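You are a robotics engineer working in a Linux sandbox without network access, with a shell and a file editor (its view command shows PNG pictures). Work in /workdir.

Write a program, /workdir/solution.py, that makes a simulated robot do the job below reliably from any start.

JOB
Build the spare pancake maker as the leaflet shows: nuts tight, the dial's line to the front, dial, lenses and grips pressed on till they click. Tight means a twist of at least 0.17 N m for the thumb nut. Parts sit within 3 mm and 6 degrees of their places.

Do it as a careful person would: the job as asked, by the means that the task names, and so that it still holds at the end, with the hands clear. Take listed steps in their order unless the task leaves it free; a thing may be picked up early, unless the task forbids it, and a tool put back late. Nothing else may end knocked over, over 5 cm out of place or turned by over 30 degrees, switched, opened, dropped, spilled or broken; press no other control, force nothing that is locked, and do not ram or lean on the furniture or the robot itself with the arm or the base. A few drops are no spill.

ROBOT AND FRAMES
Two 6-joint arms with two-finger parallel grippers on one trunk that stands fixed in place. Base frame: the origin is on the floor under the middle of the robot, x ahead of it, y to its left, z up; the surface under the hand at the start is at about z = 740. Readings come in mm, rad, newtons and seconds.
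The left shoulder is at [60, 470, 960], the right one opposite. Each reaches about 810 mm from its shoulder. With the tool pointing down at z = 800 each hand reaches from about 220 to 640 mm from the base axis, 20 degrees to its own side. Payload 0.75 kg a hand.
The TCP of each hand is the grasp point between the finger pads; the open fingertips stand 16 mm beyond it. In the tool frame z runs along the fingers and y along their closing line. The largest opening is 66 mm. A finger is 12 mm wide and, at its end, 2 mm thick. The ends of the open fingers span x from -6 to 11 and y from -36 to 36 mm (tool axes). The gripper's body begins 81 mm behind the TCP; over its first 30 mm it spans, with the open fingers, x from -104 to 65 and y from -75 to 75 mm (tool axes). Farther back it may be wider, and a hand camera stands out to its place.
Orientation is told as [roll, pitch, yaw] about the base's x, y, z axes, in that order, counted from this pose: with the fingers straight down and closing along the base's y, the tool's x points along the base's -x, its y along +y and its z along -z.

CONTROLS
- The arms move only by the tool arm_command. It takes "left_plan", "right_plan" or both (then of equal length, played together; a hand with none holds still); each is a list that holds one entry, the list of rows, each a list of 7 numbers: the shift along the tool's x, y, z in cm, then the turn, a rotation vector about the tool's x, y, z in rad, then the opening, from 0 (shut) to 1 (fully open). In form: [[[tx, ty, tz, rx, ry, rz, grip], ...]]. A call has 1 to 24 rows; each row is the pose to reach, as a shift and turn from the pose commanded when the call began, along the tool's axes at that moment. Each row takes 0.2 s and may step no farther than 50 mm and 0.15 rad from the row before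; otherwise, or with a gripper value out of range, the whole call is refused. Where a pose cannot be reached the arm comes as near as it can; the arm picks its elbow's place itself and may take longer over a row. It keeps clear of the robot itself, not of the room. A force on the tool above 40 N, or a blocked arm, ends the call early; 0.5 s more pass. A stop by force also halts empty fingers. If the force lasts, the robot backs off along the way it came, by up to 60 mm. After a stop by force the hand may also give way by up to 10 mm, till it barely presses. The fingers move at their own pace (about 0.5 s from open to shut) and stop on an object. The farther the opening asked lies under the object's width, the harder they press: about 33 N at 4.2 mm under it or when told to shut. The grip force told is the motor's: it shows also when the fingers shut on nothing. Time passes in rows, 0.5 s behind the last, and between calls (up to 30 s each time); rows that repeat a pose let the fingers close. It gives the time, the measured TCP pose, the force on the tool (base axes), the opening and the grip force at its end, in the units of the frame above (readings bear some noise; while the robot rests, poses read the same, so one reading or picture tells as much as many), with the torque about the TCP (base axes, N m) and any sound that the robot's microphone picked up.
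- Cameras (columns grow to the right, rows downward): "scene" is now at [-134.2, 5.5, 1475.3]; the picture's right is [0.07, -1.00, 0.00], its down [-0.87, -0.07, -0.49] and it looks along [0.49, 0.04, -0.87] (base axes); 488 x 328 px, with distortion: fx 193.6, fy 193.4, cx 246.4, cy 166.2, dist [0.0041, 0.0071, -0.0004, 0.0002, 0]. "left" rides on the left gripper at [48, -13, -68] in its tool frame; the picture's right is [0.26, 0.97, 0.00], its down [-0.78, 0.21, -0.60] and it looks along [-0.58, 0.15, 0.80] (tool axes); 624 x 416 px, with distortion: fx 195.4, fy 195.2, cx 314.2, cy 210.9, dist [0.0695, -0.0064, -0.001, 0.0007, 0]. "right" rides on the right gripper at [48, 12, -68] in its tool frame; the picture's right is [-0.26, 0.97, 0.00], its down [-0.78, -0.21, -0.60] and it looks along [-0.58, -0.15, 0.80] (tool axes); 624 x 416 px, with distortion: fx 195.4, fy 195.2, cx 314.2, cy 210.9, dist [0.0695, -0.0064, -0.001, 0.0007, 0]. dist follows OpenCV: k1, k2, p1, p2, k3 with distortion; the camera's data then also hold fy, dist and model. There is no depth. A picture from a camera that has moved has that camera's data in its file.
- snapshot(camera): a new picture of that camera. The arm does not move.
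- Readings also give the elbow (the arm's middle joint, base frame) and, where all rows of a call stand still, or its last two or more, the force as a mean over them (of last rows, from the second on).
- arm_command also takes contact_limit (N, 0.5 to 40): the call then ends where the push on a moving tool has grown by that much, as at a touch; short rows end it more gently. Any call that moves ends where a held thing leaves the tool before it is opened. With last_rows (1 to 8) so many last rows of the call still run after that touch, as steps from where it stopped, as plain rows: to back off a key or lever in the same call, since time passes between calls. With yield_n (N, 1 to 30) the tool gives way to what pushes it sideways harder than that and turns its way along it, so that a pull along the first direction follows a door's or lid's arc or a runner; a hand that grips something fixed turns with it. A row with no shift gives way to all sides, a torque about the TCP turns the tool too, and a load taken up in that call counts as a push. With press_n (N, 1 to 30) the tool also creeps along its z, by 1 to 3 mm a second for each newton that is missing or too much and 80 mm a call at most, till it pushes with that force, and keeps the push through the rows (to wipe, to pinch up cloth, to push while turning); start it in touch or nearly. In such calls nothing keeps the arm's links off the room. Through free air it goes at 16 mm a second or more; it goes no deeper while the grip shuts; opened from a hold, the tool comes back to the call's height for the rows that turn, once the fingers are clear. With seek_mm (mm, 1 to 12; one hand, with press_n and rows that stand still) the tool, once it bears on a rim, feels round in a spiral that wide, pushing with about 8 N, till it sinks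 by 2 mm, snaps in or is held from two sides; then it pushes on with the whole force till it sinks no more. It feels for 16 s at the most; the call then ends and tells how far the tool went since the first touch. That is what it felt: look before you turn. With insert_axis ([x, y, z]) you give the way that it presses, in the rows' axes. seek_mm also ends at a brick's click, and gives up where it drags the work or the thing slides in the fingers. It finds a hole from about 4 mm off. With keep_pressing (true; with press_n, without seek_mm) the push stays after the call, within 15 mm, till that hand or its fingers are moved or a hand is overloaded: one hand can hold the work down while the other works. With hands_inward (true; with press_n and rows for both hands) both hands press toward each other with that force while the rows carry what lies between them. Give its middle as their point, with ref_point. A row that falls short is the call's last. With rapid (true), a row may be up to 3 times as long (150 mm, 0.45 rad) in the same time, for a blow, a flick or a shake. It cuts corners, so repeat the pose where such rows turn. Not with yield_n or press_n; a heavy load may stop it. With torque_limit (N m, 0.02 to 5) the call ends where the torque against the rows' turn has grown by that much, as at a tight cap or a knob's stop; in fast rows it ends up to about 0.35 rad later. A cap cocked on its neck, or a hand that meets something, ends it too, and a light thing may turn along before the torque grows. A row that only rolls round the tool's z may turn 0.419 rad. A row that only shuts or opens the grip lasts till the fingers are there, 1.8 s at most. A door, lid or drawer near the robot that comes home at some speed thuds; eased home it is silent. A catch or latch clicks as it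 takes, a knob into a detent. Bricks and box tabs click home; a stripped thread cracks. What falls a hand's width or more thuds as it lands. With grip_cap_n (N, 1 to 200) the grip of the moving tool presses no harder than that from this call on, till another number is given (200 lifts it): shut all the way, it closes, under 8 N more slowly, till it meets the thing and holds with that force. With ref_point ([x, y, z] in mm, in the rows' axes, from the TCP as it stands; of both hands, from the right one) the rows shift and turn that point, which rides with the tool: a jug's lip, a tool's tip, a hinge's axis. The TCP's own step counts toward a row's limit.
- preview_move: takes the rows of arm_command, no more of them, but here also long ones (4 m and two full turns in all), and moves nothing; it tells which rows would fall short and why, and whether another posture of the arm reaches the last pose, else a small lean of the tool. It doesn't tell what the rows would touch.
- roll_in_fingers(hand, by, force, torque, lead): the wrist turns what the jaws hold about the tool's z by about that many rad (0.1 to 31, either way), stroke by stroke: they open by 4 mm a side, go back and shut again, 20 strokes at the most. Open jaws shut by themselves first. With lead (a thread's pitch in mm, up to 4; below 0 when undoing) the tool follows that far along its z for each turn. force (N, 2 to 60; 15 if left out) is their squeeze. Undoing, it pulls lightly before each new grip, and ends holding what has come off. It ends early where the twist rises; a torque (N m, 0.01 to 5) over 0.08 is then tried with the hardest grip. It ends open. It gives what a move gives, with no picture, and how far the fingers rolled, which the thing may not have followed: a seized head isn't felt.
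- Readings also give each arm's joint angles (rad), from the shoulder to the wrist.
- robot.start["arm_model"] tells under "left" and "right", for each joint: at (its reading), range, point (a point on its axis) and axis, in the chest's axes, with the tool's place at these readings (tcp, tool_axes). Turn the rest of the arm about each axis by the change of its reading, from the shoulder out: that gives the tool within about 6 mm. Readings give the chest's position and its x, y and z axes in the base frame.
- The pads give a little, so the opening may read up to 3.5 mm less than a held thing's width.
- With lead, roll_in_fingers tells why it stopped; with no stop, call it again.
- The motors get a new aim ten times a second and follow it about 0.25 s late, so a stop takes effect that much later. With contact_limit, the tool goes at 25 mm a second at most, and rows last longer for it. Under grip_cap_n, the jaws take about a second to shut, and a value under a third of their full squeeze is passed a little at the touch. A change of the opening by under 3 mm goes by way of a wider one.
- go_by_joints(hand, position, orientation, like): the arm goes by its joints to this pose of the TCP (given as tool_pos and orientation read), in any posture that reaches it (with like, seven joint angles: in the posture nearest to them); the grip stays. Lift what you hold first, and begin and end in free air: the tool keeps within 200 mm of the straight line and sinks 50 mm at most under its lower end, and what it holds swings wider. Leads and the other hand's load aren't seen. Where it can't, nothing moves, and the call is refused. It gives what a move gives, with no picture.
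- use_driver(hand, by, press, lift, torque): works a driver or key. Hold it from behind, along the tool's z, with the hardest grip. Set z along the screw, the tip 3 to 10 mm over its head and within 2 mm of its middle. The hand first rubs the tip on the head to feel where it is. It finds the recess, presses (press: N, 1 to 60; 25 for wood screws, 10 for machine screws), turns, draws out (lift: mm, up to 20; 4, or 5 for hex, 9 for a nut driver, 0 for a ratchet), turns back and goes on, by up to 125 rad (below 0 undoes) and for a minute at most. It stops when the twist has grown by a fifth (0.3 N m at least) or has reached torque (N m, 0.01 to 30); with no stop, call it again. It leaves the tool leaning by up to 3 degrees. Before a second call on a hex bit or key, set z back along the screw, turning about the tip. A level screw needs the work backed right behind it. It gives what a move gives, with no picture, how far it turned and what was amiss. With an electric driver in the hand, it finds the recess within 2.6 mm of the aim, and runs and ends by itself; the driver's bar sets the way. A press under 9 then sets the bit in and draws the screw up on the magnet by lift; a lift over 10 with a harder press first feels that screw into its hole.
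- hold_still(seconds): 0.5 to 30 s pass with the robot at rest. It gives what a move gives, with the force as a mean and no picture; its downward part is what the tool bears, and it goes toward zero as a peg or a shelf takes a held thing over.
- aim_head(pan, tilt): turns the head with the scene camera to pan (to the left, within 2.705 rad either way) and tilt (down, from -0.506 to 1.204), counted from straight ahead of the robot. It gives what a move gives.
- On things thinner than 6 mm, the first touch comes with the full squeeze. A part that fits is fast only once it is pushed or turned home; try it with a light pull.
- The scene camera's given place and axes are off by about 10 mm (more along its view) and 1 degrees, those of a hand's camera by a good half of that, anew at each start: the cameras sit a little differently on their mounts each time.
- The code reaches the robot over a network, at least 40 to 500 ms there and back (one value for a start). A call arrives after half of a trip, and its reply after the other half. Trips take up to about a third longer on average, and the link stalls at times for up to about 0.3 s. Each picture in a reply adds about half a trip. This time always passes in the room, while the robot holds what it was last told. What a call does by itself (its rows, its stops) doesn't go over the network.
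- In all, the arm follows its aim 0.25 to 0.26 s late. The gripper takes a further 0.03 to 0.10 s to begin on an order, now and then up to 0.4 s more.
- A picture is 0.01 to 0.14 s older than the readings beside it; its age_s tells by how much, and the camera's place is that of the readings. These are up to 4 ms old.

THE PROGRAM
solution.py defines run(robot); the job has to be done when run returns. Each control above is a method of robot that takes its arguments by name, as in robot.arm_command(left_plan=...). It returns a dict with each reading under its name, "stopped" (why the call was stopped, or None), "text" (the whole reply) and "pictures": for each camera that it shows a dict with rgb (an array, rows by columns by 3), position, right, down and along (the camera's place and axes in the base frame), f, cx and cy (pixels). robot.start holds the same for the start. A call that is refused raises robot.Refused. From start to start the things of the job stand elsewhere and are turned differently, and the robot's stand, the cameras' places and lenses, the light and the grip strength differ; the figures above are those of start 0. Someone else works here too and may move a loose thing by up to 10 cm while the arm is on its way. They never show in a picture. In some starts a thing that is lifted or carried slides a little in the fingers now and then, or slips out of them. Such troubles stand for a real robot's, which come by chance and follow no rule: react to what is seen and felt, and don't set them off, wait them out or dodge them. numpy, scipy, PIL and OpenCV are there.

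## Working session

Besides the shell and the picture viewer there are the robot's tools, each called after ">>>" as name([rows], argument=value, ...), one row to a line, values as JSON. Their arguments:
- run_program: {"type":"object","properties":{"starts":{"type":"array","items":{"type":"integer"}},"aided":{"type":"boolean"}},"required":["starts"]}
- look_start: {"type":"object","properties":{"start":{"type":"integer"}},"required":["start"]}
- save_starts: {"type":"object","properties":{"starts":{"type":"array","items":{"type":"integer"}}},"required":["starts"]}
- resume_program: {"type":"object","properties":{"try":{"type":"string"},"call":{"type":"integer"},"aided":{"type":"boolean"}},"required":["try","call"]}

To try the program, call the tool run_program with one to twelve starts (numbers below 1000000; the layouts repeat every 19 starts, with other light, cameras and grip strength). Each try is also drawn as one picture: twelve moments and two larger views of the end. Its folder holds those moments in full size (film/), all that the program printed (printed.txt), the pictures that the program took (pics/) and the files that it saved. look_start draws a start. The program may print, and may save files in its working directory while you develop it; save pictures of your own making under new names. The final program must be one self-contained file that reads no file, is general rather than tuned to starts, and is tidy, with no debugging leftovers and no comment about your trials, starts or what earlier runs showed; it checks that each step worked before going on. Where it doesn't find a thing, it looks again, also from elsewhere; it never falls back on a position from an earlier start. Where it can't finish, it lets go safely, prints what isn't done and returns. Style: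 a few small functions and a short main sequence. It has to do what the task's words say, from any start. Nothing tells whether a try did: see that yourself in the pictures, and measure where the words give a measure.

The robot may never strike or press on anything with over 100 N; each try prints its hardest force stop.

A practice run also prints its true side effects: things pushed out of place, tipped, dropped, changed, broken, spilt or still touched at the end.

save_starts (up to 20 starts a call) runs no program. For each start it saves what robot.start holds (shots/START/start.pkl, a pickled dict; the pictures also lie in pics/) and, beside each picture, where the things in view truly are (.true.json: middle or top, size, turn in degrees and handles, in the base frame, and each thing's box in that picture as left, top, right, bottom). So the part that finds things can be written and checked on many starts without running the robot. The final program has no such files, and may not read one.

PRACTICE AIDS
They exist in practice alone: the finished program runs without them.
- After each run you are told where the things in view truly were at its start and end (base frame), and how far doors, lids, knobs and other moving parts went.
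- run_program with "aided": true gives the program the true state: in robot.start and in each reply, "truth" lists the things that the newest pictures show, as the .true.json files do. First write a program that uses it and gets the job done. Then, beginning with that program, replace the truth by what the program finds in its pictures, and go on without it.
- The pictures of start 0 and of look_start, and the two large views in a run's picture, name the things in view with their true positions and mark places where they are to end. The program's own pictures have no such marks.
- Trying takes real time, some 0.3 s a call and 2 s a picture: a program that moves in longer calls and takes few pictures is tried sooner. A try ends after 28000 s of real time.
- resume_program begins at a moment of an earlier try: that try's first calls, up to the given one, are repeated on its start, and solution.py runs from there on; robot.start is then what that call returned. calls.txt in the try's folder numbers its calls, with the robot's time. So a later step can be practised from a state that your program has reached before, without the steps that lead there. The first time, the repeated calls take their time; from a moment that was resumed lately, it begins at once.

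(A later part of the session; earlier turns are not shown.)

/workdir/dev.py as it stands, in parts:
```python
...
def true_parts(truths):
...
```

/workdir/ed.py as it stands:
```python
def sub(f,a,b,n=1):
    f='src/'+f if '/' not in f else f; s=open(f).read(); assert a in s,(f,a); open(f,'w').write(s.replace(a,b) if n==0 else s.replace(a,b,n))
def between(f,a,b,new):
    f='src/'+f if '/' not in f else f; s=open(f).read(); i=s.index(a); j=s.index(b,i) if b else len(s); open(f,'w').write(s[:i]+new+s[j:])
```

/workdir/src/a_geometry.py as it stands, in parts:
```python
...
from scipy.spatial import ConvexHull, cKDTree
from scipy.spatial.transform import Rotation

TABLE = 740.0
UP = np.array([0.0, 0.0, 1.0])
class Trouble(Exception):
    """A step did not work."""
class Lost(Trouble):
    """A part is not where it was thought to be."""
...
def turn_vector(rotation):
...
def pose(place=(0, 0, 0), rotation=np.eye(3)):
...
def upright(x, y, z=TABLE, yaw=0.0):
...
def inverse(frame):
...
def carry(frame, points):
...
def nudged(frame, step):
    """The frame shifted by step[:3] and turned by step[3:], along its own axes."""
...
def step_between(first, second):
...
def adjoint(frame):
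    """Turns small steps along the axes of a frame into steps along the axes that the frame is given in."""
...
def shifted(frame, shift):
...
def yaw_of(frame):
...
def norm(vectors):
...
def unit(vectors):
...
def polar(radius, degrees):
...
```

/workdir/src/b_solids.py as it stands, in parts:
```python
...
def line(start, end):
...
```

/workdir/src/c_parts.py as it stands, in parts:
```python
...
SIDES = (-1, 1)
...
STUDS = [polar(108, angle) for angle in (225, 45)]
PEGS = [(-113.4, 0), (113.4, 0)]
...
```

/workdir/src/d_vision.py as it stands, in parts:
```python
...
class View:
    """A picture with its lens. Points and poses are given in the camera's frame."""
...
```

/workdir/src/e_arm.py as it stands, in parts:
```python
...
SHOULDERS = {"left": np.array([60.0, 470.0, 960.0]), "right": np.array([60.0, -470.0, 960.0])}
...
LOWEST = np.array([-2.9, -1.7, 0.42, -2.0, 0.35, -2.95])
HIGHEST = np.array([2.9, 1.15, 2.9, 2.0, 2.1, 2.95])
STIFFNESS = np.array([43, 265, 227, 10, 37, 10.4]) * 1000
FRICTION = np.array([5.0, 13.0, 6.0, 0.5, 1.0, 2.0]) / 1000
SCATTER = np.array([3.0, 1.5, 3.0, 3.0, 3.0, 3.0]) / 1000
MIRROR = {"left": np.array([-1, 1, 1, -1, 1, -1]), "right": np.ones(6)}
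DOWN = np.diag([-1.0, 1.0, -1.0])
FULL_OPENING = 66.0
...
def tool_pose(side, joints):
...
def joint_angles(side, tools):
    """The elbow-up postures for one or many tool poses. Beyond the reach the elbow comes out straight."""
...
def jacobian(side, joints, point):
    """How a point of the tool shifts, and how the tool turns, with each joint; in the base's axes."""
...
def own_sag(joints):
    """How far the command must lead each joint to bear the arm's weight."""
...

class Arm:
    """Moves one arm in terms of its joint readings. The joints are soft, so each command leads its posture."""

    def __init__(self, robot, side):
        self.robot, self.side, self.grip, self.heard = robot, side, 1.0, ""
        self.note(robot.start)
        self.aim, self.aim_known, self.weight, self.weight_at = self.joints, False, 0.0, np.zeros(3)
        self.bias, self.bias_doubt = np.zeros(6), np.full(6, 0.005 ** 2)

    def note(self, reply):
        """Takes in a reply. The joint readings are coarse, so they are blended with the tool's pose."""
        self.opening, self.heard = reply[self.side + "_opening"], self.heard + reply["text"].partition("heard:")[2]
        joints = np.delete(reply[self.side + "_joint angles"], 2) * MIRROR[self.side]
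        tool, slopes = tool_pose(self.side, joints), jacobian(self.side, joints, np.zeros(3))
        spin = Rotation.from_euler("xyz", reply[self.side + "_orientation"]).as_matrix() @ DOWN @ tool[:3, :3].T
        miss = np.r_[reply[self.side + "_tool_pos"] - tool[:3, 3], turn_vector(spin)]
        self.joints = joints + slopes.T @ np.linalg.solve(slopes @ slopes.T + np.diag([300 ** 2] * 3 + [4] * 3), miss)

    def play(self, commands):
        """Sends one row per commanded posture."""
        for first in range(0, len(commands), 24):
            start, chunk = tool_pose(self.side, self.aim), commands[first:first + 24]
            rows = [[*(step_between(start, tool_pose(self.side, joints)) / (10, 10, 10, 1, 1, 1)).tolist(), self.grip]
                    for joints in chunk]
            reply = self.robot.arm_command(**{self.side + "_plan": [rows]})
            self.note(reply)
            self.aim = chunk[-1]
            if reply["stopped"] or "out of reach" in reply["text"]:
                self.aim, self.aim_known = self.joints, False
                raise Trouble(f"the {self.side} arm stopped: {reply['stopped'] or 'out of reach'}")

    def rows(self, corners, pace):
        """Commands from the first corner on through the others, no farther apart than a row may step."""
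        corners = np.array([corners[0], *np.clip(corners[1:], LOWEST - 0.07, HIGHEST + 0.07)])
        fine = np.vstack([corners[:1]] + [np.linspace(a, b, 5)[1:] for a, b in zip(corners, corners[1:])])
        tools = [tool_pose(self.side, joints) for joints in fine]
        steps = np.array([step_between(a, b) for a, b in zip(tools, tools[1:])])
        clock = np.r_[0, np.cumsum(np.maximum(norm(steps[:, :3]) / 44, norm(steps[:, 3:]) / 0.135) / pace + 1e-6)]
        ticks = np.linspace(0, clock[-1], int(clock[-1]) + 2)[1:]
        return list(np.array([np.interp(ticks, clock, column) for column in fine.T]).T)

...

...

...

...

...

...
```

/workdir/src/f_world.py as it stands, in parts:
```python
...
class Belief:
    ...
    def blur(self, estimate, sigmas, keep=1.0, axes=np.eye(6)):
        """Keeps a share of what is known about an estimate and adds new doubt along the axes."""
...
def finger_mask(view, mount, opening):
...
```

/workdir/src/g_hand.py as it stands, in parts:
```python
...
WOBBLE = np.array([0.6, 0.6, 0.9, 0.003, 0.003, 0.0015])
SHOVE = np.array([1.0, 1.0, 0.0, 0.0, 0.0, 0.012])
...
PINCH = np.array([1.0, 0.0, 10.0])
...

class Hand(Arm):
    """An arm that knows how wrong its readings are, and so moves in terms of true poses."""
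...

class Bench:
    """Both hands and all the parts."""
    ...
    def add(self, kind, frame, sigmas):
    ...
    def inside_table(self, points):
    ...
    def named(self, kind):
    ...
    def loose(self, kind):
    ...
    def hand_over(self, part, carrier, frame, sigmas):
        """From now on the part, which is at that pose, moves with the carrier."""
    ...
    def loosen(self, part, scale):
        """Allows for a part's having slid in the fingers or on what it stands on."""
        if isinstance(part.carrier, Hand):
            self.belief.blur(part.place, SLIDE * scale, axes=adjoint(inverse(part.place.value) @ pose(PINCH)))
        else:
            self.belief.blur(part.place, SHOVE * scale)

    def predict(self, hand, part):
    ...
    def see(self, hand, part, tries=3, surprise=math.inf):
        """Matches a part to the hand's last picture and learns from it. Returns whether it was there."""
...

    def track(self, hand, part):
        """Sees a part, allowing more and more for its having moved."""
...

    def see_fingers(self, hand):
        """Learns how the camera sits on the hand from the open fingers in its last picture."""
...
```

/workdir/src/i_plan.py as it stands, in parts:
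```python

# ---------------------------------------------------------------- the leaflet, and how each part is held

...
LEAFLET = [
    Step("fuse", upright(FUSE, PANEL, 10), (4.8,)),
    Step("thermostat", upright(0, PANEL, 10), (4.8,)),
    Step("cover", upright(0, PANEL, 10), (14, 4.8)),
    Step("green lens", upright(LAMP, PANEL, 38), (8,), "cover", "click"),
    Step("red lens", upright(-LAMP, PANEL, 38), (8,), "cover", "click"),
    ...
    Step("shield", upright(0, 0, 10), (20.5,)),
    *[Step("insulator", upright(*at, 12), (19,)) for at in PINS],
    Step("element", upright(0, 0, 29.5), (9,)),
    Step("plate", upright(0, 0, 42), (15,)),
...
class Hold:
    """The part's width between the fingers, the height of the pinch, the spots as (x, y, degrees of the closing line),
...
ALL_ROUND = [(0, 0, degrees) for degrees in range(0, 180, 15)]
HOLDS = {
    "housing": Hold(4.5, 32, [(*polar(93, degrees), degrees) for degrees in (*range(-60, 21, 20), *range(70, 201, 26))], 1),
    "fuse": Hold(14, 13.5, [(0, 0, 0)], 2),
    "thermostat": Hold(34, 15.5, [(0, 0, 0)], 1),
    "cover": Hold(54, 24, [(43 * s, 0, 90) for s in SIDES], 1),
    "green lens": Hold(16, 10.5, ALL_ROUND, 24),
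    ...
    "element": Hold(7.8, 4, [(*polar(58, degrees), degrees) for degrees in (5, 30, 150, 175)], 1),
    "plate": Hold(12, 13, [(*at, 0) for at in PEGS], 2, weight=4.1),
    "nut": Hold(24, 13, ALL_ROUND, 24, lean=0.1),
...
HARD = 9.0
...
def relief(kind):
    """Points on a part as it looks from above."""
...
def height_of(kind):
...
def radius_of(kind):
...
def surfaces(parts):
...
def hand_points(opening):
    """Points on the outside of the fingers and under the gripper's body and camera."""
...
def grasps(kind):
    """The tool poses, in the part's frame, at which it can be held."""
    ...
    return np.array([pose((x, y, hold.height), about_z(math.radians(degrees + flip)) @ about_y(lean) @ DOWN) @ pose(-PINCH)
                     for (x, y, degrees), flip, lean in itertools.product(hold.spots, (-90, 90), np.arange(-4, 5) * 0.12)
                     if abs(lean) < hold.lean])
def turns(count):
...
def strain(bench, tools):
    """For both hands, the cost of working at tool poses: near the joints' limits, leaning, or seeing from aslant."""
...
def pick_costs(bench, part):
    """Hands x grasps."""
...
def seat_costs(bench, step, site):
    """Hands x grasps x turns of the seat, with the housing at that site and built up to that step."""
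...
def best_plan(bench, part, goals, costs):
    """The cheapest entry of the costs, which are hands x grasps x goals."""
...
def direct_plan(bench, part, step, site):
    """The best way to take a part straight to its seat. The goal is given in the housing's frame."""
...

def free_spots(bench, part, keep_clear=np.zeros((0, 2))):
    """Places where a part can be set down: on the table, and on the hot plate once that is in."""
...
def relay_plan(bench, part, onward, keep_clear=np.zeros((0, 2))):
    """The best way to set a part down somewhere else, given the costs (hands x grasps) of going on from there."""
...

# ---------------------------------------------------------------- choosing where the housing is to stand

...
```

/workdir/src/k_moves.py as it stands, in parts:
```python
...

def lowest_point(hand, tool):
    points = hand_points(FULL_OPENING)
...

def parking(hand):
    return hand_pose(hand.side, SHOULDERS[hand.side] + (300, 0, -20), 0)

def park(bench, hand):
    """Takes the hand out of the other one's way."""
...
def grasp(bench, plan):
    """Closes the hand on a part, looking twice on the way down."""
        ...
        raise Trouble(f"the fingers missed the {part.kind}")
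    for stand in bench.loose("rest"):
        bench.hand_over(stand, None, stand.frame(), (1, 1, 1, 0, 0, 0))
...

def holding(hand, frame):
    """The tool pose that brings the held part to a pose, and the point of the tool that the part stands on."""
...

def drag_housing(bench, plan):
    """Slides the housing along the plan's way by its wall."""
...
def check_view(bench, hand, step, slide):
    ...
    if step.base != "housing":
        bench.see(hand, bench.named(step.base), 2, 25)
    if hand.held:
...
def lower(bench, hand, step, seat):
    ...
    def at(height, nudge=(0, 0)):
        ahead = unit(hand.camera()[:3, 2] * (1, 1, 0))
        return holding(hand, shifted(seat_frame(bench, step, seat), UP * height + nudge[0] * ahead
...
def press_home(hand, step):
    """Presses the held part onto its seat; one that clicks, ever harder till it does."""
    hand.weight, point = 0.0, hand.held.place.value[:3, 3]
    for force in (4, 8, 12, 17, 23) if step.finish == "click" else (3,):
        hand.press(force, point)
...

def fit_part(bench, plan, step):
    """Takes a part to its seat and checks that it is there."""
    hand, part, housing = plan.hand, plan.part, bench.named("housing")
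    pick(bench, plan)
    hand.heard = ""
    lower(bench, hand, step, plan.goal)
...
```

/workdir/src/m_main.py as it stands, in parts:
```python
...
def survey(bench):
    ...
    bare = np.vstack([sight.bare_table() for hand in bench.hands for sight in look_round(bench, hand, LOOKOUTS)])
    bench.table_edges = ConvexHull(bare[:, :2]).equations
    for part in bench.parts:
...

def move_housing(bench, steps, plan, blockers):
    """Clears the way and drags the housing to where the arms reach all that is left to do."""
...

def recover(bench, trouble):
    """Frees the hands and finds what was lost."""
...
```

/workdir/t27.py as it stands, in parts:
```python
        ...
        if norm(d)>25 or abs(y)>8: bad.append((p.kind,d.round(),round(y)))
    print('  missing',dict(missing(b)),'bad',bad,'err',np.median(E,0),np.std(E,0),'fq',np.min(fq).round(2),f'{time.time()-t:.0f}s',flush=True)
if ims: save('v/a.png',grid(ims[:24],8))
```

View /workdir/v/a.png

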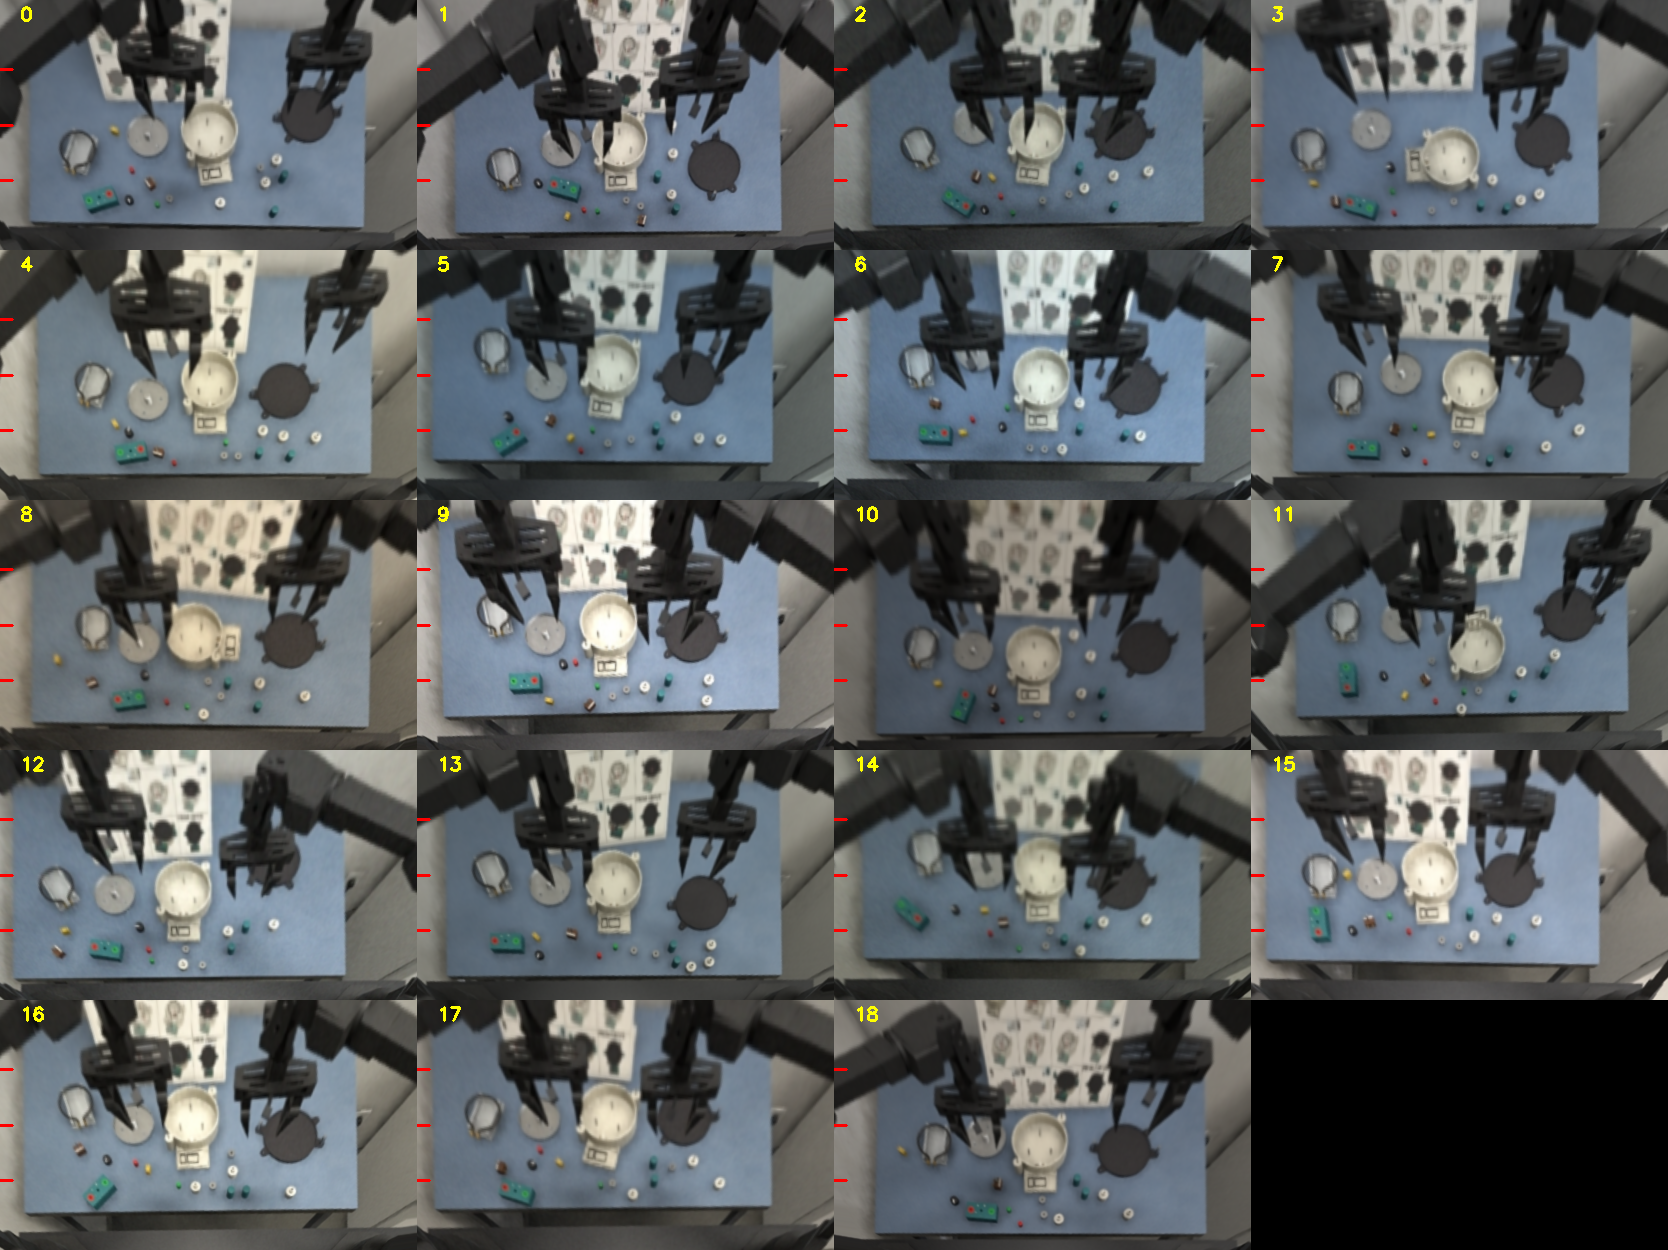

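```bash
cd /workdir; export OMP_NUM_THREADS=1; python - <<'E'
from ed import *
f='e_arm.py'
between(f,'class Arm:',None,'''class Arm:
    """One arm in terms of its joint readings. The joints are soft, so each command leads its posture."""

    def __init__(self, robot, side):
        self.robot, self.side, self.grip, self.heard = robot, side, 1.0, ""
        self.note(robot.start)
        self.aim, self.aim_known, self.weight, self.weight_at = self.joints, False, 0.0, np.zeros(3)
        self.bias, self.bias_doubt = np.zeros(6), np.full(6, 0.005 ** 2)

    def note(self, reply):
        """Takes in a reply. The joint readings are coarse, so they are blended with the tool's pose."""
        self.opening, self.heard = reply[self.side + "_opening"], self.heard + reply["text"].partition("heard:")[2]
        joints = np.delete(reply[self.side + "_joint angles"], 2) * MIRROR[self.side]
        tool, slopes = tool_pose(self.side, joints), jacobian(self.side, joints, np.zeros(3))
        spin = Rotation.from_euler("xyz", reply[self.side + "_orientation"]).as_matrix() @ DOWN @ tool[:3, :3].T
        miss = np.r_[reply[self.side + "_tool_pos"] - tool[:3, 3], turn_vector(spin)]
        self.joints = joints + slopes.T @ np.linalg.solve(slopes @ slopes.T + np.diag([300 ** 2] * 3 + [4] * 3), miss)

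    def row(self, command):
        step = step_between(tool_pose(self.side, self.aim), tool_pose(self.side, command))
        return [*(step / (10, 10, 10, 1, 1, 1)).tolist(), self.grip]

    def paced(self, corners, pace):
        """Commands from the first corner on through the others, no farther apart than a row may step."""
        corners = np.array([corners[0], *np.clip(corners[1:], LOWEST - 0.07, HIGHEST + 0.07)])
        fine = resampled(corners, 4 * len(corners) - 3)
        tools = [tool_pose(self.side, joints) for joints in fine]
        steps = np.array([step_between(a, b) for a, b in zip(tools, tools[1:])])
        clock = np.r_[0, np.cumsum(np.maximum(norm(steps[:, :3]) / 44, norm(steps[:, 3:]) / 0.135) / pace + 1e-6)]
        return resampled(fine, int(clock[-1]) + 2, clock)

    def jump(self, joints):
        """Goes to a command in free air. Afterwards the commanded pose is known, whatever it was before."""
        tool, like = tool_pose(self.side, joints), np.insert(joints * MIRROR[self.side], 2, 0.0)
        spin = Rotation.from_matrix(tool[:3, :3] @ DOWN).as_euler("xyz")
        self.note(self.robot.go_by_joints(hand=self.side, position=tool[:3, 3].tolist(), orientation=spin.tolist(),
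                                          like=like.tolist()))
        self.aim, self.aim_known = joints, True

    def give(self, joints, force, point):
        """How far the command must lead the joints for a point of the tool to push with that force."""
        return jacobian(self.side, joints, point)[:3].T @ force / STIFFNESS

    def balanced(self, joints):
        """The command that holds a posture."""
        load = self.give(joints, UP * self.weight, self.weight_at) if self.weight else 0
        return joints + own_sag(joints) + self.bias + load

    def stretches(self, legs):
        """The commands for each leg, a list of postures and a pace, and those for coming to rest."""
        result, last = [[self.aim]], self.joints
        for postures, pace in legs:
            corners = result[-1][-1:]
            for posture in postures:
                self.driven = np.abs(posture - last) > 0.0005
                lead = np.sign(posture - last) * FRICTION * self.driven
                corners, last = corners + [self.balanced(last) + lead, self.balanced(posture) + lead], posture
            result.append(self.paced(corners, pace))
            result.append(result[-1][-1:] * 2)
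        self.bias_doubt += (0.01 * min(norm(last - self.joints), 0.5)) ** 2 + 0.0005 ** 2
        return result[1:] + [result[-1], self.paced([result[-1][-1], self.balanced(last)], 1)]

    def learn_sag(self, wanted):
        gain = self.bias_doubt / (self.bias_doubt + SCATTER ** 2) * self.driven
        self.bias += gain * np.clip(wanted - self.joints, -0.02, 0.02)
        self.bias_doubt *= 1 - gain

    def press(self, force, point):
        """Pushes a point of the tool down for a moment."""
        lead = self.give(self.joints, -UP * force, point)
        pushed = self.balanced(self.joints) + lead + np.tanh(lead / 0.001) * FRICTION
        play({self: [self.paced([self.aim, pushed], 0.15), [pushed] * 3]})


def resampled(points, count, clock=None):
    clock = range(len(points)) if clock is None else clock
    return list(np.transpose([np.interp(np.linspace(0, clock[-1], count), clock, column) for column in np.transpose(points)]))


def play(stretches):
    """Plays each arm's stretches of commands, so that the arms keep in step. A stretch begins where the last ended."""
    counts = np.max([[len(stretch) for stretch in own] for own in stretches.values()], 0)
    commands = {arm: [command for stretch, count in zip(own, counts) for command in resampled(stretch, count)[1:]]
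                for arm, own in stretches.items()}
    for first in range(0, sum(counts - 1), 24):
        plans = {arm.side + "_plan": [[arm.row(command) for command in own[first:first + 24]]] for arm, own in commands.items()}
        reply = next(iter(commands)).robot.arm_command(**plans)
        halt = reply["stopped"] or ("out of reach" in reply["text"] and "out of reach")
        for arm, own in commands.items():
            arm.note(reply)
            arm.aim, arm.aim_known = (arm.joints, False) if halt else (own[:first + 24][-1], arm.aim_known)
        if halt:
            raise Trouble(f"an arm halted: {halt}")


''')
f='g_hand.py'
between(f,'SLIDE = ','PINCH =','')
between(f,'class Hand(Arm):','class Bench:','''class Holder:
    """One hand, or both together, moving in terms of true poses."""
    hands, held = (), None

    def move(self, *legs, learn=True):
        """Goes along legs, each a list of postures and a pace, and comes to rest."""
        legs = [(np.reshape(postures, (-1, len(self.hands), 6)), pace) for postures, pace in legs]
        play({hand: hand.stretches([(postures[:, k], pace) for postures, pace in legs]) for k, hand in enumerate(self.hands)})
        for hand, wanted in zip(self.hands, legs[-1][0][-1]) if learn else ():
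            hand.learn_sag(wanted)

    def straight(self, start, end):
        """Postures along the straight line between two poses."""
        way = step_between(start, end)
        count = int(norm(way[:3]) / 25 + norm(way[3:]) / 0.2) + 2
        return [self.posture(nudged(start, way * share)) for share in np.linspace(0, 1, count)[1:]]

    def rise(self, height, pace=0.3):
        self.move((self.straight(self.frame(), shifted(self.frame(), UP * height)), pace))
        for hand in self.hands:
            if not hand.aim_known:
                hand.jump(hand.aim)

    def relax(self):
        """Stops pushing."""
        play({hand: [hand.paced([hand.aim, hand.balanced(hand.joints)], 0.3)] for hand in self.hands})

    def set_opening(self, width):
        for hand in self.hands:
            hand.grip = float(np.clip(width / FULL_OPENING, 0, 1))
        play({hand: [[hand.aim] * 5] for hand in self.hands})

    def miss(self, tool, point):
        """How far a point of the tool, and its heading, are from where they would be at that pose."""
        here = self.frame()
        return np.r_[carry(tool, point) - carry(here, point), turn_vector(tool[:3, :3] @ here[:3, :3].T)]

    def settle(self, tool, point=PINCH, within=1.0, tries=4):
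        """Steps to a pose till the point is within so many mm."""
        lever = max(radius_of(self.held.kind) if self.held else 0, 40)
        for _ in range(tries):
            miss = self.miss(tool, point)
            if norm(miss[:2]) < within and abs(miss[2]) < max(within, 1) and norm(miss[3:] * (40, 40, lever)) < max(within, 1):
                break
            self.move(([self.toward(tool, point)], 0.35))

    def tap(self, tool, point, depth):
        """Goes down through a pose and that much farther."""
        self.move(([self.toward(tool, point, depth)], 0.15), learn=False)

    def look(self):
        for hand in self.hands:
            hand.take_picture()


class Hand(Arm, Holder):
    """An arm that knows how wrong its readings are."""
    slide, slide_at = np.array([1.0, 0.15, 1.0, 0.008, 0.04, 0.015]), pose(PINCH)

    def __init__(self, robot, side, belief):
        super().__init__(robot, side)
        self.hands, self.belief, self.looked_from, self.view, self.cast = [self], belief, self.joints, None, None
        mount = inverse(tool_pose(side, self.joints)) @ View(robot.start["pictures"][side]).told
        self.offsets = belief.add(np.zeros(6), [0.04] * 6)
        self.stand = belief.add(np.eye(4), (3, 2, 2, 0, 0, 0))
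        self.wobble = belief.add(np.zeros(6), WOBBLE)
        self.mount = belief.add(mount, (4, 4, 7, 0.007, 0.007, 0.007))

    def frame(self, joints=None):
        joints = self.joints if joints is None else joints
        return nudged(self.stand.value @ tool_pose(self.side, joints + self.offsets.value), self.wobble.value)

    def camera(self):
        return self.frame() @ self.mount.value

    def estimates(self):
        return [self.offsets, self.stand, self.wobble]

    def posture(self, tools):
        bare = inverse(self.stand.value) @ tools @ inverse(nudged(np.eye(4), self.wobble.value))
        return joint_angles(self.side, bare) - self.offsets.value

    def way_to(self, tool):
        return [self.frame(joints) for joints in np.linspace(self.joints, self.posture(tool), 10)]

    def toward(self, tool, point, depth=0.0):
        """The posture for a pose nearby. Small errors of the sticky waist and elbow are made up for by the wrist.
        The depth beyond the pose is left to the shoulder alone, so that the tool passes the pose exactly."""
        change = self.posture(tool) - self.joints
        slopes = jacobian(self.side, self.joints + self.offsets.value, point)
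        if np.abs(change).max() < 0.04:
            change[[0, 2]] *= np.abs(change[[0, 2]]) > (0.004, 0.007)
            free = [1, 3, 4, 5]
            left = self.miss(tool, point) - slopes[:, [0, 2]] @ change[[0, 2]]
            change[free] = np.linalg.solve(slopes[np.ix_([0, 1, 2, 5], free)], left[[0, 1, 2, 5]])
        change[1] -= depth / slopes[2, 1]
        return self.joints + change

    def take_picture(self):
        self.view = View(self.robot.snapshot(camera=self.side)["pictures"][self.side])
        self.view.hidden = finger_mask(self.view, self.mount.value, self.opening)
        keep = 0.98 * math.exp(-norm(self.joints - self.looked_from) / 0.5)
        self.belief.blur(self.wobble, WOBBLE * math.sqrt(1 - keep ** 2), keep)
        self.wobble.value, self.looked_from = self.wobble.value * keep, self.joints


class Pair(Holder):
    """Both hands on one part. Their frame lies midway between the pinches, with x from one to the other."""
    slide, slide_at = np.array([0.5, 0.5, 0.6, 0.02, 0.005, 0.005]), np.eye(4)

    def __init__(self, hands):
        self.hands, self.ups = hands, [hand.frame()[2, :3] for hand in hands]
        self.tools = [inverse(self.frame()) @ hand.frame() for hand in hands]

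    def frame(self):
        frames = [hand.frame() for hand in self.hands]
        first, second = (carry(frame, PINCH) for frame in frames)
        along = unit(second - first)
        across = unit(np.cross(sum(frame[:3, :3] @ up for frame, up in zip(frames, self.ups)), along))
        return pose((first + second) / 2, np.c_[along, across, np.cross(along, across)])

    def estimates(self):
        return [estimate for hand in self.hands for estimate in hand.estimates()]

    def posture(self, frame):
        return [hand.posture(frame @ tool) for hand, tool in zip(self.hands, self.tools)]

    def way_to(self, frame):
        return [nudged(self.frame(), step_between(self.frame(), frame) * share) for share in np.linspace(0, 1, 10)]

    def toward(self, frame, point, depth=0.0):
        return [hand.toward(frame @ tool, PINCH, depth) for hand, tool in zip(self.hands, self.tools)]


''')
between(f,'        if isinstance(part.carrier, Hand):','        else:\n            self.belief.blur(part.place, SHOVE','''        if isinstance(part.carrier, Holder):
            axes = adjoint(inverse(part.place.value) @ part.carrier.slide_at)
            self.belief.blur(part.place, part.carrier.slide * scale, axes=axes)
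''')
between(f,'    def track(self','    def see_fingers','''    def track(self, holder, part):
        """Sees a part, allowing more and more for its having moved."""
        for scale, surprise in ((0, 25), (2, math.inf), (6, math.inf)):
            self.loosen(part, scale)
            if any([self.see(hand, part, 4, surprise) for hand in holder.hands]):
                return
        raise Lost(part)

''')
f='i_plan.py'
sub(f,'upright(*at, 12), (19,)','upright(*at, 12.7), (18,)'); sub(f,'upright(0, 0, 29.5)','upright(0, 0, 30.6)')
sub(f,'Hold(12, 13, [(*at, 0) for at in PEGS], 2, weight=4.1)','Hold(12, 17, [(*at, degrees) for at in PEGS for _, _, degrees in ALL_ROUND], 2, lean=0.65, weight=4.1)')
sub(f,'np.arange(-4, 5) * 0.12','np.arange(-5, 6) * 0.12')
sub(f,'def free_spots','''def pair_plans(bench, part, step, site):
    """The best way to take the hot plate to its seat by both pegs: a plan for each hand."""
    costs = pick_costs(bench, part)[..., None] + seat_costs(bench, step, site)
    goals, ends, options = step.seat @ turns(2), np.sign(grasps(part.kind)[:, 0, 3]), []
    for hand, tools in zip(range(2), [grasps(part.kind)] * 2):
        lugs = np.einsum("nji,nj->ni", tools[:, :3, :3], ends[:, None] * (*STUDS[1], 0) - tools[:, :3, 3])
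        costs[hand] += 1.5 * ((lugs[:, 0] < 15) | (lugs[:, 0] > 58))[:, None]
    for end, goal in itertools.product(SIDES, range(2)):
        allowed = [(np.arange(2) == hand)[:, None] & (ends == end * side) for hand, side in enumerate(SIDES)]
        options.append([best_plan(bench, part, goals[goal:], np.where(own, costs[..., goal], np.inf)[..., None])
                        for own in allowed])
    return min(options, key=lambda plans: sum(plan.cost for plan in plans))


def free_spots''')
between(f,'# ---------------------------------------------------------------- choosing where the housing',None,'''# ---------------------------------------------------------------- dragging the big parts to where the arms reach them

FOOTPRINTS = {
    "housing": np.array([(0, 0, 96), *[(x, y, 25) for x in (-35, 0, 35) for y in (-100, -137)], *[(*at, 15) for at in STUDS]]),
    "plate": np.array([(0, 0, 96), *[(*at, 20) for at in PEGS], *[(*at, 15) for at in STUDS]]),
}
FRICTION_SPREADS = {"housing": (-20j, 85), "plate": (0j, 80)}


def pivots(kind):
    return np.unique(np.array(HOLDS[kind].spots) * (1, 1, 0), axis=0)


def covered(kind, frames):
    """The discs (x, y, radius) that a part covers at many poses."""
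    centres = np.einsum("...ij,pj->...pi", frames[..., :2, :2], FOOTPRINTS[kind][:, :2]) + frames[..., None, :2, 3]
    return np.concatenate([centres, 0 * centres[..., :1] + FOOTPRINTS[kind][:, 2:]], -1)


def trails(bench, part, pivot):
    """The ways (ways x stages of poses) in which a part trails over the table when dragged by the pivot along arcs."""
    first, (centre, spread) = complex(*carry(part.frame(), pivot)[:2]), FRICTION_SPREADS[part.kind]
    ends, bulges = np.array(list(itertools.product([complex(x, y) - first for x in range(220, 620, 20)
                                                    for y in range(-380, 381, 20)], (-0.5j, 0, 0.5j)))).T
    shares, lever = np.linspace(0, 1, 9), centre - complex(*pivot[:2])
    paths = first + ends[:, None] * shares * (1 + bulges[:, None] * (1 - shares))
    yaws = np.full(paths.shape, yaw_of(part.frame()))
    for k, shift in enumerate(np.diff(paths).T):
        yaws[:, k + 1] = yaws[:, k] - (shift * np.conj(lever * np.exp(1j * yaws[:, k]))).imag / (abs(lever) ** 2 + spread ** 2)
    ways = np.tile(upright(0, 0), (*paths.shape, 1, 1))
    ways[..., :3, :3] = Rotation.from_rotvec(yaws.reshape(-1, 1) * UP).as_matrix().reshape(*paths.shape, 3, 3)
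    ways[..., 0, 3], ways[..., 1, 3] = paths.real, paths.imag
    ways = ways @ pose(-pivot)
    discs = covered(part.kind, ways[:, ::4])
    margins = (bench.inside_table(discs) - discs[..., 2]).min(2)
    return ways[margins.min(1) >= np.minimum(margins[:, 0], -5)]


def in_the_way(outline, discs):
    """For each way: whether it comes nearer to a part's outline than is safe, and than it is now."""
    gaps = (outline.query(discs[..., :2])[0] - discs[..., 2]).min(-1)
    return gaps.min(-1) < np.minimum(20, gaps[..., 0] - 3)


def stretch_costs(frames, points, easy=45):
    """Hands x frames x points: how hard it is to reach points of many frames."""
    places = np.einsum("nij,pj->npi", frames[:, :2, :3], points) + frames[:, None, :2, 3]
    distance = norm(places - np.array(list(SHOULDERS.values()))[:, None, None, :2])
    return (np.maximum(distance - 530, 0) / easy) ** 2


def pair_costs(frames):
    """How hard it is to hold the hot plate by both pegs, at many poses."""
    left, right = stretch_costs(frames, pivots("plate"), 60)
    return (left + right[:, ::-1]).min(1)


def pickup_costs(bench, sites):
    """How hard it is at best to lift the hot plate from beside the housing, with the housing at each of the sites."""
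    plate = bench.named("plate")
    ends = np.vstack([trails(bench, plate, pivot)[:, -1] for pivot in pivots("plate")] + [[plate.frame()]])
    costs = pair_costs(ends) + 9 * np.maximum(-ends[:, 1, 3] * np.sign(plate.frame()[1, 3]), 0)
    ends, costs = ends[costs < 12][::3], costs[costs < 12][::3]
    room = np.ones((len(sites), len(ends)), bool)
    for own, other in itertools.product(covered("housing", sites).swapaxes(0, 1), covered("plate", ends).swapaxes(0, 1)[:3]):
        room &= cdist(own[:, :2], other[:, :2]) > own[0, 2] + other[0, 2] + 25
    return np.where(room, costs, 20).min(1)


def site_costs(bench, steps, sites):
    """How hard the remaining steps would be with the housing at each of the sites."""
    total = pair_costs(sites) + pickup_costs(bench, sites)
    for step in [step for step in steps if step.kind != "plate"]:
        spots, screw = carry(step.seat, pivots(step.kind)), step.finish == "screw"
        costs = stretch_costs(sites, spots, 20 if screw else 45).min(-1)
        fetching = stretch_costs(np.array([part.frame() for part in bench.loose(step.kind)]), np.zeros((1, 3))).min((1, 2))
        handing_over = fetching > max(fetching.min(), 0.5 if screw else 6)
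        total += (costs + (2 if step.kind in ("nut", "grip") else 6) * handing_over[:, None]).min(0)
    return total


def drag_plan(bench, part, end_costs):
    """The best way to drag a part, given the costs of ending at many poses, and the parts that are in that way."""
    options = [(pivot, way) for pivot in pivots(part.kind) for way in trails(bench, part, pivot)]
    ways, taking, plans = np.array([way for _, way in options]), pick_costs(bench, part), []
    costs = end_costs(ways[:, -1]) + norm(np.diff(ways[..., :2, :], axis=1) * (400, 0, 0, 1)).sum((1, 2)) / 200
    order = np.argsort(costs)[:3000]
    others = [other for other in bench.parts if other is not part and other.seat is None]
    blocked = np.array([in_the_way(cKDTree(surfaces([other])[:, :2]), covered(part.kind, ways[order])) for other in others])
    costs = costs[order] + [1.5 if radius_of(other.kind) < 65 else 30 for other in others] @ blocked
    for k in np.argsort(costs)[:600]:
        pivot, way = options[order[k]]
        there = norm(carry(np.eye(4), grasps(part.kind)[:, :2, 3] @ np.eye(2, 3)) - pivot) < 15
        holding = np.full(taking.shape, np.inf)
        holding[:, there] = taking[:, there] + strain(bench, way[2::3, None] @ grasps(part.kind)[there]).max(1)
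        plans.append((best_plan(bench, part, [way], holding[..., None] / 2 + costs[k]),
                      list(itertools.compress(others, blocked[:, k]))))
    return min(plans, key=lambda option: option[0].cost)
''')
sub(f,'norm(carry(np.eye(4), grasps(part.kind)[:, :2, 3] @ np.eye(2, 3)) - pivot) < 15','norm(grasps(part.kind)[:, :2, 3] - pivot[:2]) < 15')
sub(f,'''    for hand, tools in zip(range(2), [grasps(part.kind)] * 2):
        lugs = np.einsum("nji,nj->ni", tools[:, :3, :3], ends[:, None] * (*STUDS[1], 0) - tools[:, :3, 3])
        costs[hand] += 1.5 * ((lugs[:, 0] < 15) | (lugs[:, 0] > 58))[:, None]
''','''    lugs = np.einsum("nji,nj->ni", grasps(part.kind)[:, :3, :3], ends[:, None] * (*STUDS[1], 0) - grasps(part.kind)[:, :3, 3])
    costs += 1.5 * ((lugs[:, 0] < 15) | (lugs[:, 0] > 58))[:, None]
''')
sub('a_geometry.py','from scipy.spatial.transform','from scipy.spatial.distance import cdist\nfrom scipy.spatial.transform')
f='k_moves.py'
between(f,'def lowest_point','def parking','''def lowest_point(holder, frame):
    """How low the fingers and what they hold would reach at a pose."""
    points = [carry(inverse(holder.frame()) @ hand.frame(), hand_points(FULL_OPENING)) for hand in holder.hands]
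    if holder.held:
        points.append(carry(holder.held.place.value, relief(holder.held.kind)[::7] * (1, 1, 0)))
    return carry(frame, np.vstack(points))[:, 2].min()


def make_room(bench, holder, tool):
    for other in bench.hands:
        same_side = other.frame()[1, 3] * tool[1, 3] > 0
        if other not in holder.hands and other.grip and abs(other.frame()[1, 3]) < 380 + 0.5 * abs(tool[1, 3]) * same_side:
            park(other)


def travel(bench, holder, tool):
    """Goes up, across over all the parts, and down to the pose."""
    make_room(bench, holder, tool)
    cruise = max([part.frame()[2, 3] + height_of(part.kind) for part in bench.parts if part is not holder.held] + [TABLE]) + 18
    way = [shifted(frame, UP * max(cruise - lowest_point(holder, frame), 0)) for frame in holder.way_to(tool)]
    if not all(hand.aim_known for hand in holder.hands):
        holder.rise(way[0][2, 3] - holder.frame()[2, 3])
    pace = 0.4 if len(holder.hands) == 2 else 0.7 if holder.held else 1.0
    holder.move((holder.straight(holder.frame(), way[0]), pace / 2), ([holder.posture(frame) for frame in way[1:]], pace),
                (holder.straight(way[-1], tool), pace / 2))


''')
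sub(f,'def park(bench, hand):','def park(hand):')
between(f,'    for stand in bench.loose("rest"):','def holding','''    bench.belief.blur(part.place, (0.5, 0.5, 0, 0, 0, 0.01))
    if part.kind not in FOOTPRINTS:
        part.place.value = inverse(part.carrier.frame() if part.carrier else np.eye(4)) @ shifted(
            part.frame(), -carry(inverse(hand.frame()) @ over(0), PINCH)[1] * hand.frame()[:3, 1])


def pick(bench, *plans):
    """Lifts a part with one hand or with both, and sees how it sits in the fingers."""
    part = plans[0].part
    for plan in plans:
        grasp(bench, plan)
    for stand in bench.loose("rest"):
        bench.hand_over(stand, None, stand.frame(), (1, 1, 1, 0, 0, 0))
    holder = plans[0].hand if len(plans) == 1 else Pair([plan.hand for plan in plans])
    bench.hand_over(part, holder, part.frame(), (0.6, 0.6, 0.5, 0.008, 0.008, 0.025 if len(plans) == 1 else 0.005))
    holder.held = part
    for hand in holder.hands:
        hand.weight, hand.weight_at = HOLDS[part.kind].weight / len(plans), PINCH
    holder.rise(30, 0.25)
    holder.look()
    bench.loosen(part, 0.5)
    bench.track(holder, part)
    return holder


def let_go(holder, width):
    holder.held = None
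    for hand in holder.hands:
        hand.weight = 0.0
    holder.relax()
    holder.set_opening(width + 8)
    holder.rise(40)


''')
between(f,'def drag_housing','# ------','''def drag(bench, plan):
    """Slides a big part over the table along the plan's way."""
    hand, part = plan.hand, plan.part
    grasp(bench, plan)
    for frame in [*plan.goal[1:], plan.goal[-1]]:
        hand.bias_doubt += 0.01 ** 2
        hand.move((hand.straight(hand.frame(), frame @ plan.grasp), 0.15))
    frame = hand.frame() @ inverse(plan.grasp)
    bench.hand_over(part, None, upright(*frame[:2, 3], TABLE, yaw_of(frame)), (1.5, 1.5, 0.2, 0.001, 0.001, 0))
    bench.belief.blur(part.place, (0, 0, 0, 0, 0, 0.1), axes=adjoint(pose(carry(plan.grasp, PINCH))))
    hand.bias[:] = 0
    let_go(hand, HOLDS[part.kind].width)
    hand.look()
    bench.track(hand, part)


''')
sub(f,'''        bench.see(hand, bench.named(step.base), 2, 25)''','''        bench.see(hand, bench.named(step.base), 2, 25)''')
sub(f,'ahead = unit(hand.camera()[:3, 2] * (1, 1, 0))','ahead = unit(hand.hands[0].camera()[:3, 2] * (1, 1, 0))')
sub(f,'''    hand.weight, point = 0.0, hand.held.place.value[:3, 3]
''','''    if len(hand.hands) == 2:
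        return hand.tap(hand.frame(), PINCH, 3)
    hand.weight, point = 0.0, hand.held.place.value[:3, 3]
''')
sub(f,'def fit_part(bench, plan, step):','def fit_part(bench, plans, step):')
sub(f,'''    hand, part, housing = plan.hand, plan.part, bench.named("housing")
    pick(bench, plan)
''','''    hand, plan, part, housing = pick(bench, *plans), plans[0], plans[0].part, bench.named("housing")
''')
f='m_main.py'
between(f,'def move_housing','def recover','''def clear_and_drag(bench, steps, plan, blockers):
    """Clears the way and drags a big part along it."""
    site = plan.goal[-1] if plan.part.kind == "housing" else bench.named("housing").frame()
    way = np.vstack([disc[:2] + [polar(disc[2] * share, degrees) for degrees in range(0, 360, 15) for share in (0.4, 1)]
                     for disc in covered(plan.part.kind, plan.goal).reshape(-1, 3)])
    for part in blockers:
        step = [step for step in LEAFLET if step.kind == part.kind][::-1][bench.loose(part.kind)[::-1].index(part)]
        relay(bench, relay_plan(bench, part, seat_costs(bench, step, site).min(2), way))
    drag(bench, plan)


def better_site(bench, steps):
    """A plan for moving the housing if that is needed now. The hot plate will cover the wall that it is moved by."""
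    housing = bench.named("housing")

    def needs(site):
        if steps[0].kind == "plate":
            return site_costs(bench, steps, site[None])[0] / 2
        return seat_costs(bench, steps[0], site).min()
    if bench.loose("plate") and needs(housing.frame()) > 2.6:
        plan, blockers = drag_plan(bench, housing, lambda sites: site_costs(bench, steps, sites))
        if needs(housing.frame()) > needs(plan.goal[-1]) + 1.2:
            return plan, blockers


def advance(bench, steps):
    """Does what the first of the steps needs next. Returns whether that step is done."""
    step, site, move = steps[0], bench.named("housing").frame(), better_site(bench, steps)
    parts = bench.loose(step.kind)
    if move:
        clear_and_drag(bench, steps, *move)
        return False
    if step.kind == "plate":
        plans = pair_plans(bench, parts[0], step, site)
    else:
        plans = [min((direct_plan(bench, part, step, site) for part in parts), key=lambda plan: plan.cost)]
    if max(plan.cost for plan in plans) < HARD:
        fit_part(bench, plans, step)
        return True
    if step.kind == "plate":
        clear_and_drag(bench, steps, *drag_plan(bench, parts[0], lambda ends: 2 * pair_costs(ends)))
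    else:
        onward = seat_costs(bench, step, site).min(2)
        relay(bench, min((relay_plan(bench, part, onward) for part in parts), key=lambda plan: plan.cost))
    return False


''')
sub(f,'park(bench, hand)','park(hand)')
sub(f,'    bench.table_edges = ConvexHull(bare[:, :2]).equations','    bench.table_edges = ConvexHull(np.vstack([bare[bare[:, 0] < 600], surfaces(bench.parts)])[:, :2]).equations')
E
cat > t20.py <<'E'
from dev import *
import dev,time
class R:
    def __init__(s,n): s.start=load(n)
EDGE=[235,205,240,238,245,255,258,250,235,278,205,275,245,243,250,280,295,298,205]
ims=[]
for n in (range(19) if len(sys.argv)<2 else map(int,sys.argv[1:])):
    b=Bench(R(n))
    for k,F in true_parts(truth(n)):
        b.add(k,F,[1]*6)
        if k=='element': b.add('rest',shifted(F,-20*UP),[1]*6)
    if len(b.loose('grip'))<2: b.add('grip',upright(330,-300),[1]*6)
    b.table_edges=ConvexHull(np.vstack([[(x,y) for x in (EDGE[n],600) for y in (-520,560)],surfaces(b.parts)[:,:2]])).equations
    H=b.named('housing'); out=[]; t=time.time()
    im=np.full((200,400,3),255,np.uint8); P=lambda p:np.c_[(600-p[:,1])/3,(780-p[:,0])/3].astype(int)
    def paint(parts,c):
        q=P(surfaces(parts)); im[q[:,1].clip(0,199),q[:,0].clip(0,399)]=c
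    paint(b.parts,(200,200,200))
    def relay(b,r): r.part.place.value=r.goal; out.append(f'R{r.part.kind[:2]}{min(r.cost,99):.0f}'+'^'*int(r.goal[2,3]>750)); paint([r.part],(0,0,255))
    def drag(b,p):
        F=p.part.frame(); G=p.goal[-1]; out.append(f'[{p.part.kind[:2].upper()} {p.hand.side[0]} {G[0,3]:.0f},{G[1,3]:.0f},{math.degrees(yaw_of(F)):.0f}>{math.degrees(yaw_of(G)):.0f} c{p.cost:.0f}]'); p.part.place.value=G; paint([p.part],(255,160,160) if p.part is H else (120,200,120))
    def fit_part(b,plans,st):
        p=plans[0]; out.append(st.kind[:2]+'/'.join(f'{q.cost:.0f}' for q in plans)); p.part.seat=st.seat; p.part.carrier=H; p.part.place.value=p.goal
    dev.relay,dev.drag,dev.fit_part=relay,drag,fit_part
    steps=[s for s in LEAFLET if b.loose(s.kind)]; k=0
    try:
      while steps:
        if advance(b,steps): steps,k=steps[1:],0
        k+=1
        if k>5: out.append('STUCK'); break
    except Trouble as e: out.append(str(e))
    print(n,' '.join(out),f'{time.time()-t:.0f}s',flush=True)
    cv2.line(im,(0,(780-EDGE[n])//3),(466,(780-EDGE[n])//3),(0,0,0)); cv2.putText(im,str(n),(5,20),0,0.7,(0,0,0),2); ims.append(im)
save(f'v/plan{sys.argv[1]}.png',grid(ims,4))
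E
(timeout 560 python t20.py 0 1 2 3 4 5 6 7 8 9 > v/p1.txt 2>&1 &  timeout 560 python t20.py 10 11 12 13 14 15 16 17 18 > v/p2.txt 2>&1; wait); cut -c1-260 v/p1.txt v/p2.txt
```

```text
0 Rth5 Rin5 Rgr5 Rnu4 [HO r 353,62,-80>-159 c16] fu4 th3 co3 gr3 re3 di2 sh2 in3 in6 in4 el3 Rnu3 [PL r 505,-124,96>113 c12] pl5/2 nu2 nu2 Rgr4^ gr1 gr2 10s
1 fu5 th6 co3 gr5 re3 di3 Rnu4 Rgr3 Rnu4 [HO r 313,-37,-89>-178 c16] sh2 in2 in2 in6 el3 Rgr3 [PL r 536,-92,175>-82 c17] pl5/2 nu2 nu2 gr2 gr1 10s
2 fu4 th4 co3 gr4 re3 di2 Rnu4 Rnu3 [HO r 332,-4,-98>-170 c19] sh3 in2 in3 in2 el3 Rnu3 [HO r 347,73,-170>-165 c6] Rgr9 [PL r 447,-151,-92>-54 c10] pl5/1 nu2 nu2 gr4 gr2 12s
3 fu5 th4 co3 gr3 re3 di2 sh3 Rnu4 Rgr5 Rnu4 [HO l 332,30,-178>-166 c14] in2 in4 in3 el3 Rnu4 [PL r 396,-180,-166>148 c11] pl4/6 nu2 nu2 gr2 gr1 7s
4 fu5 th5 co3 gr3 re3 di3 Rnu5 [HO r 371,21,-89>-152 c23] sh2 in2 in5 in2 el3 Rnu3 [HO r 355,93,-152>-157 c6] [PL r 496,-89,-84>-78 c6] pl3/2 nu2 nu2 Rgr4^ gr1 gr2 12s
5 fu5 th4 co3 Rre4 Rgr4 Rnu4 Rnu4 [HO l 369,54,-98>-156 c28] gr3 re3 di2 sh2 in3 in6 in4 el5 [PL r 534,-108,-92>-72 c12] pl6/2 nu2 nu2 gr7 gr2 12s
6 fu5 th5 co3 gr6 re3 di3 Rnu4 Rnu3 [HO r 381,75,-90>-149 c13] sh6 in4 in5 in5 el3 Rgr8 Rnu4 [PL r 378,-162,108>133 c9] pl3/1 nu2 nu2 gr8 gr2 10s
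7 fu5 th5 co4 gr6 re3 di3 Rnu4 Rgr6 Rnu3 [HO r 346,25,-94>-162 c18] sh3 in2 in5 in7 el3 Rnu4 [PL r 409,-190,5>-38 c12] [HO r 345,53,-162>-163 c3] pl5/7 nu2 nu2 gr1 gr2 11s
8 Rfu10 fu5 Rin4 Rre5 Rgr6 Rnu4 Rgr5 Rnu20 [HO l 353,81,-2>-20 c22] th4 co3 gr3 re3 di2 sh2 in2 in4 in4 el3 [HO l 326,79,-20>-2 c8] [PL r 505,-111,-98>-77 c9] pl5/2 nu2 Rnu4^ nu2 gr2 gr5 13s
9 fu5 th4 co3 gr4 re3 di2 Rnu4 Rnu4 [HO l 387,108,-89>-160 c15] sh2 in5 Rin10 in6 in7 el4 Rgr7 Rnu4 [PL r 404,-116,-98>-42 c9] pl2/2 nu2 nu2 gr1 gr2 13s
10 fu4 th3 co3 gr3 re3 di2 sh4 Rnu4 Rnu3 [HO r 300,-13,-91>-170 c14] in2 in2 in6 el3 [PL r 512,-27,-74>-96 c7] pl4/1 nu2 nu2 gr2 gr1 11s
11 Rth5 Rfu7 Rre5 Rgr6 Rnu5 [HO l 373,164,93>55 c21] fu5 th4 co3 gr3 re3 di2 sh4 in2 in8 Rin4 in2 el5 Rnu3 [PL r 456,-99,80>119 c9] pl2/3 nu2 nu2 gr2 Rgr4 gr1 14s
12 fu4 th4 co3 gr3 re3 di2 sh3 Rin4 Rnu4 [HO l 372,129,-91>-147 c12] in2 in5 in6 el3 Rgr8 [PL r 371,-108,168>143 c5] pl2/2 nu2 nu2 gr4 gr2 8s
13 fu5 th4 co3 gr4 re3 di3 Rnu5 [HO l 344,41,-90>-165 c22] sh2 in3 in5 in3 el3 [PL r 479,-149,-87>-79 c9] pl6/1 nu2 nu2 gr5 gr1 14s
14 Rth5 Rin3 Rgr4 Rnu5 Rnu4 [HO r 353,-24,-90>178 c30] fu4 th3 co3 gr3 re3 di2 sh4 in2 in3 in2 el5 Rnu3 [HO r 354,69,178>-170 c7] [PL r 522,-93,-87>-71 c8] pl5/2 nu2 nu2 Rgr4^ gr1 gr2 13s
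15 fu7 th4 co3 gr4 re3 di2 Rnu4 [HO l 401,133,-87>-150 c15] sh2 in5 Rin6 in4 Rin6 in4 el3 Rgr7 Rnu5 [PL r 428,-92,-93>-39 c10] pl2/3 nu2 nu2 gr1 gr3 14s
16 fu5 th4 co3 Rin5 Rre4 Rgr5 [HO l 418,149,-88>-153 c19] gr3 re3 di2 sh3 in2 in8 Rin8 in4 el4 Rnu21 Rgr6 [PL r 463,-105,76>112 c9] pl3/4 nu3 Rnu4 nu2 gr1 gr3 12s
17 fu4 th4 co3 gr3 re3 di2 Rnu4 [HO l 387,135,-105>-164 c14] sh2 in3 Rin5 in3 Rin5 in3 el3 Rgr8 Rnu4 [PL r 427,-93,-88>-40 c9] pl2/4 nu2 nu2 gr1 gr3 14s
18 fu5 th4 co3 gr5 re3 di3 Rnu3 Rnu4 [HO r 364,79,-89>-146 c13] sh3 in3 Rin5 in3 in4 el3 [PL r 506,-110,-95>-77 c9] pl4/2 nu2 nu2 Rgr3 gr2 gr2 12s
```

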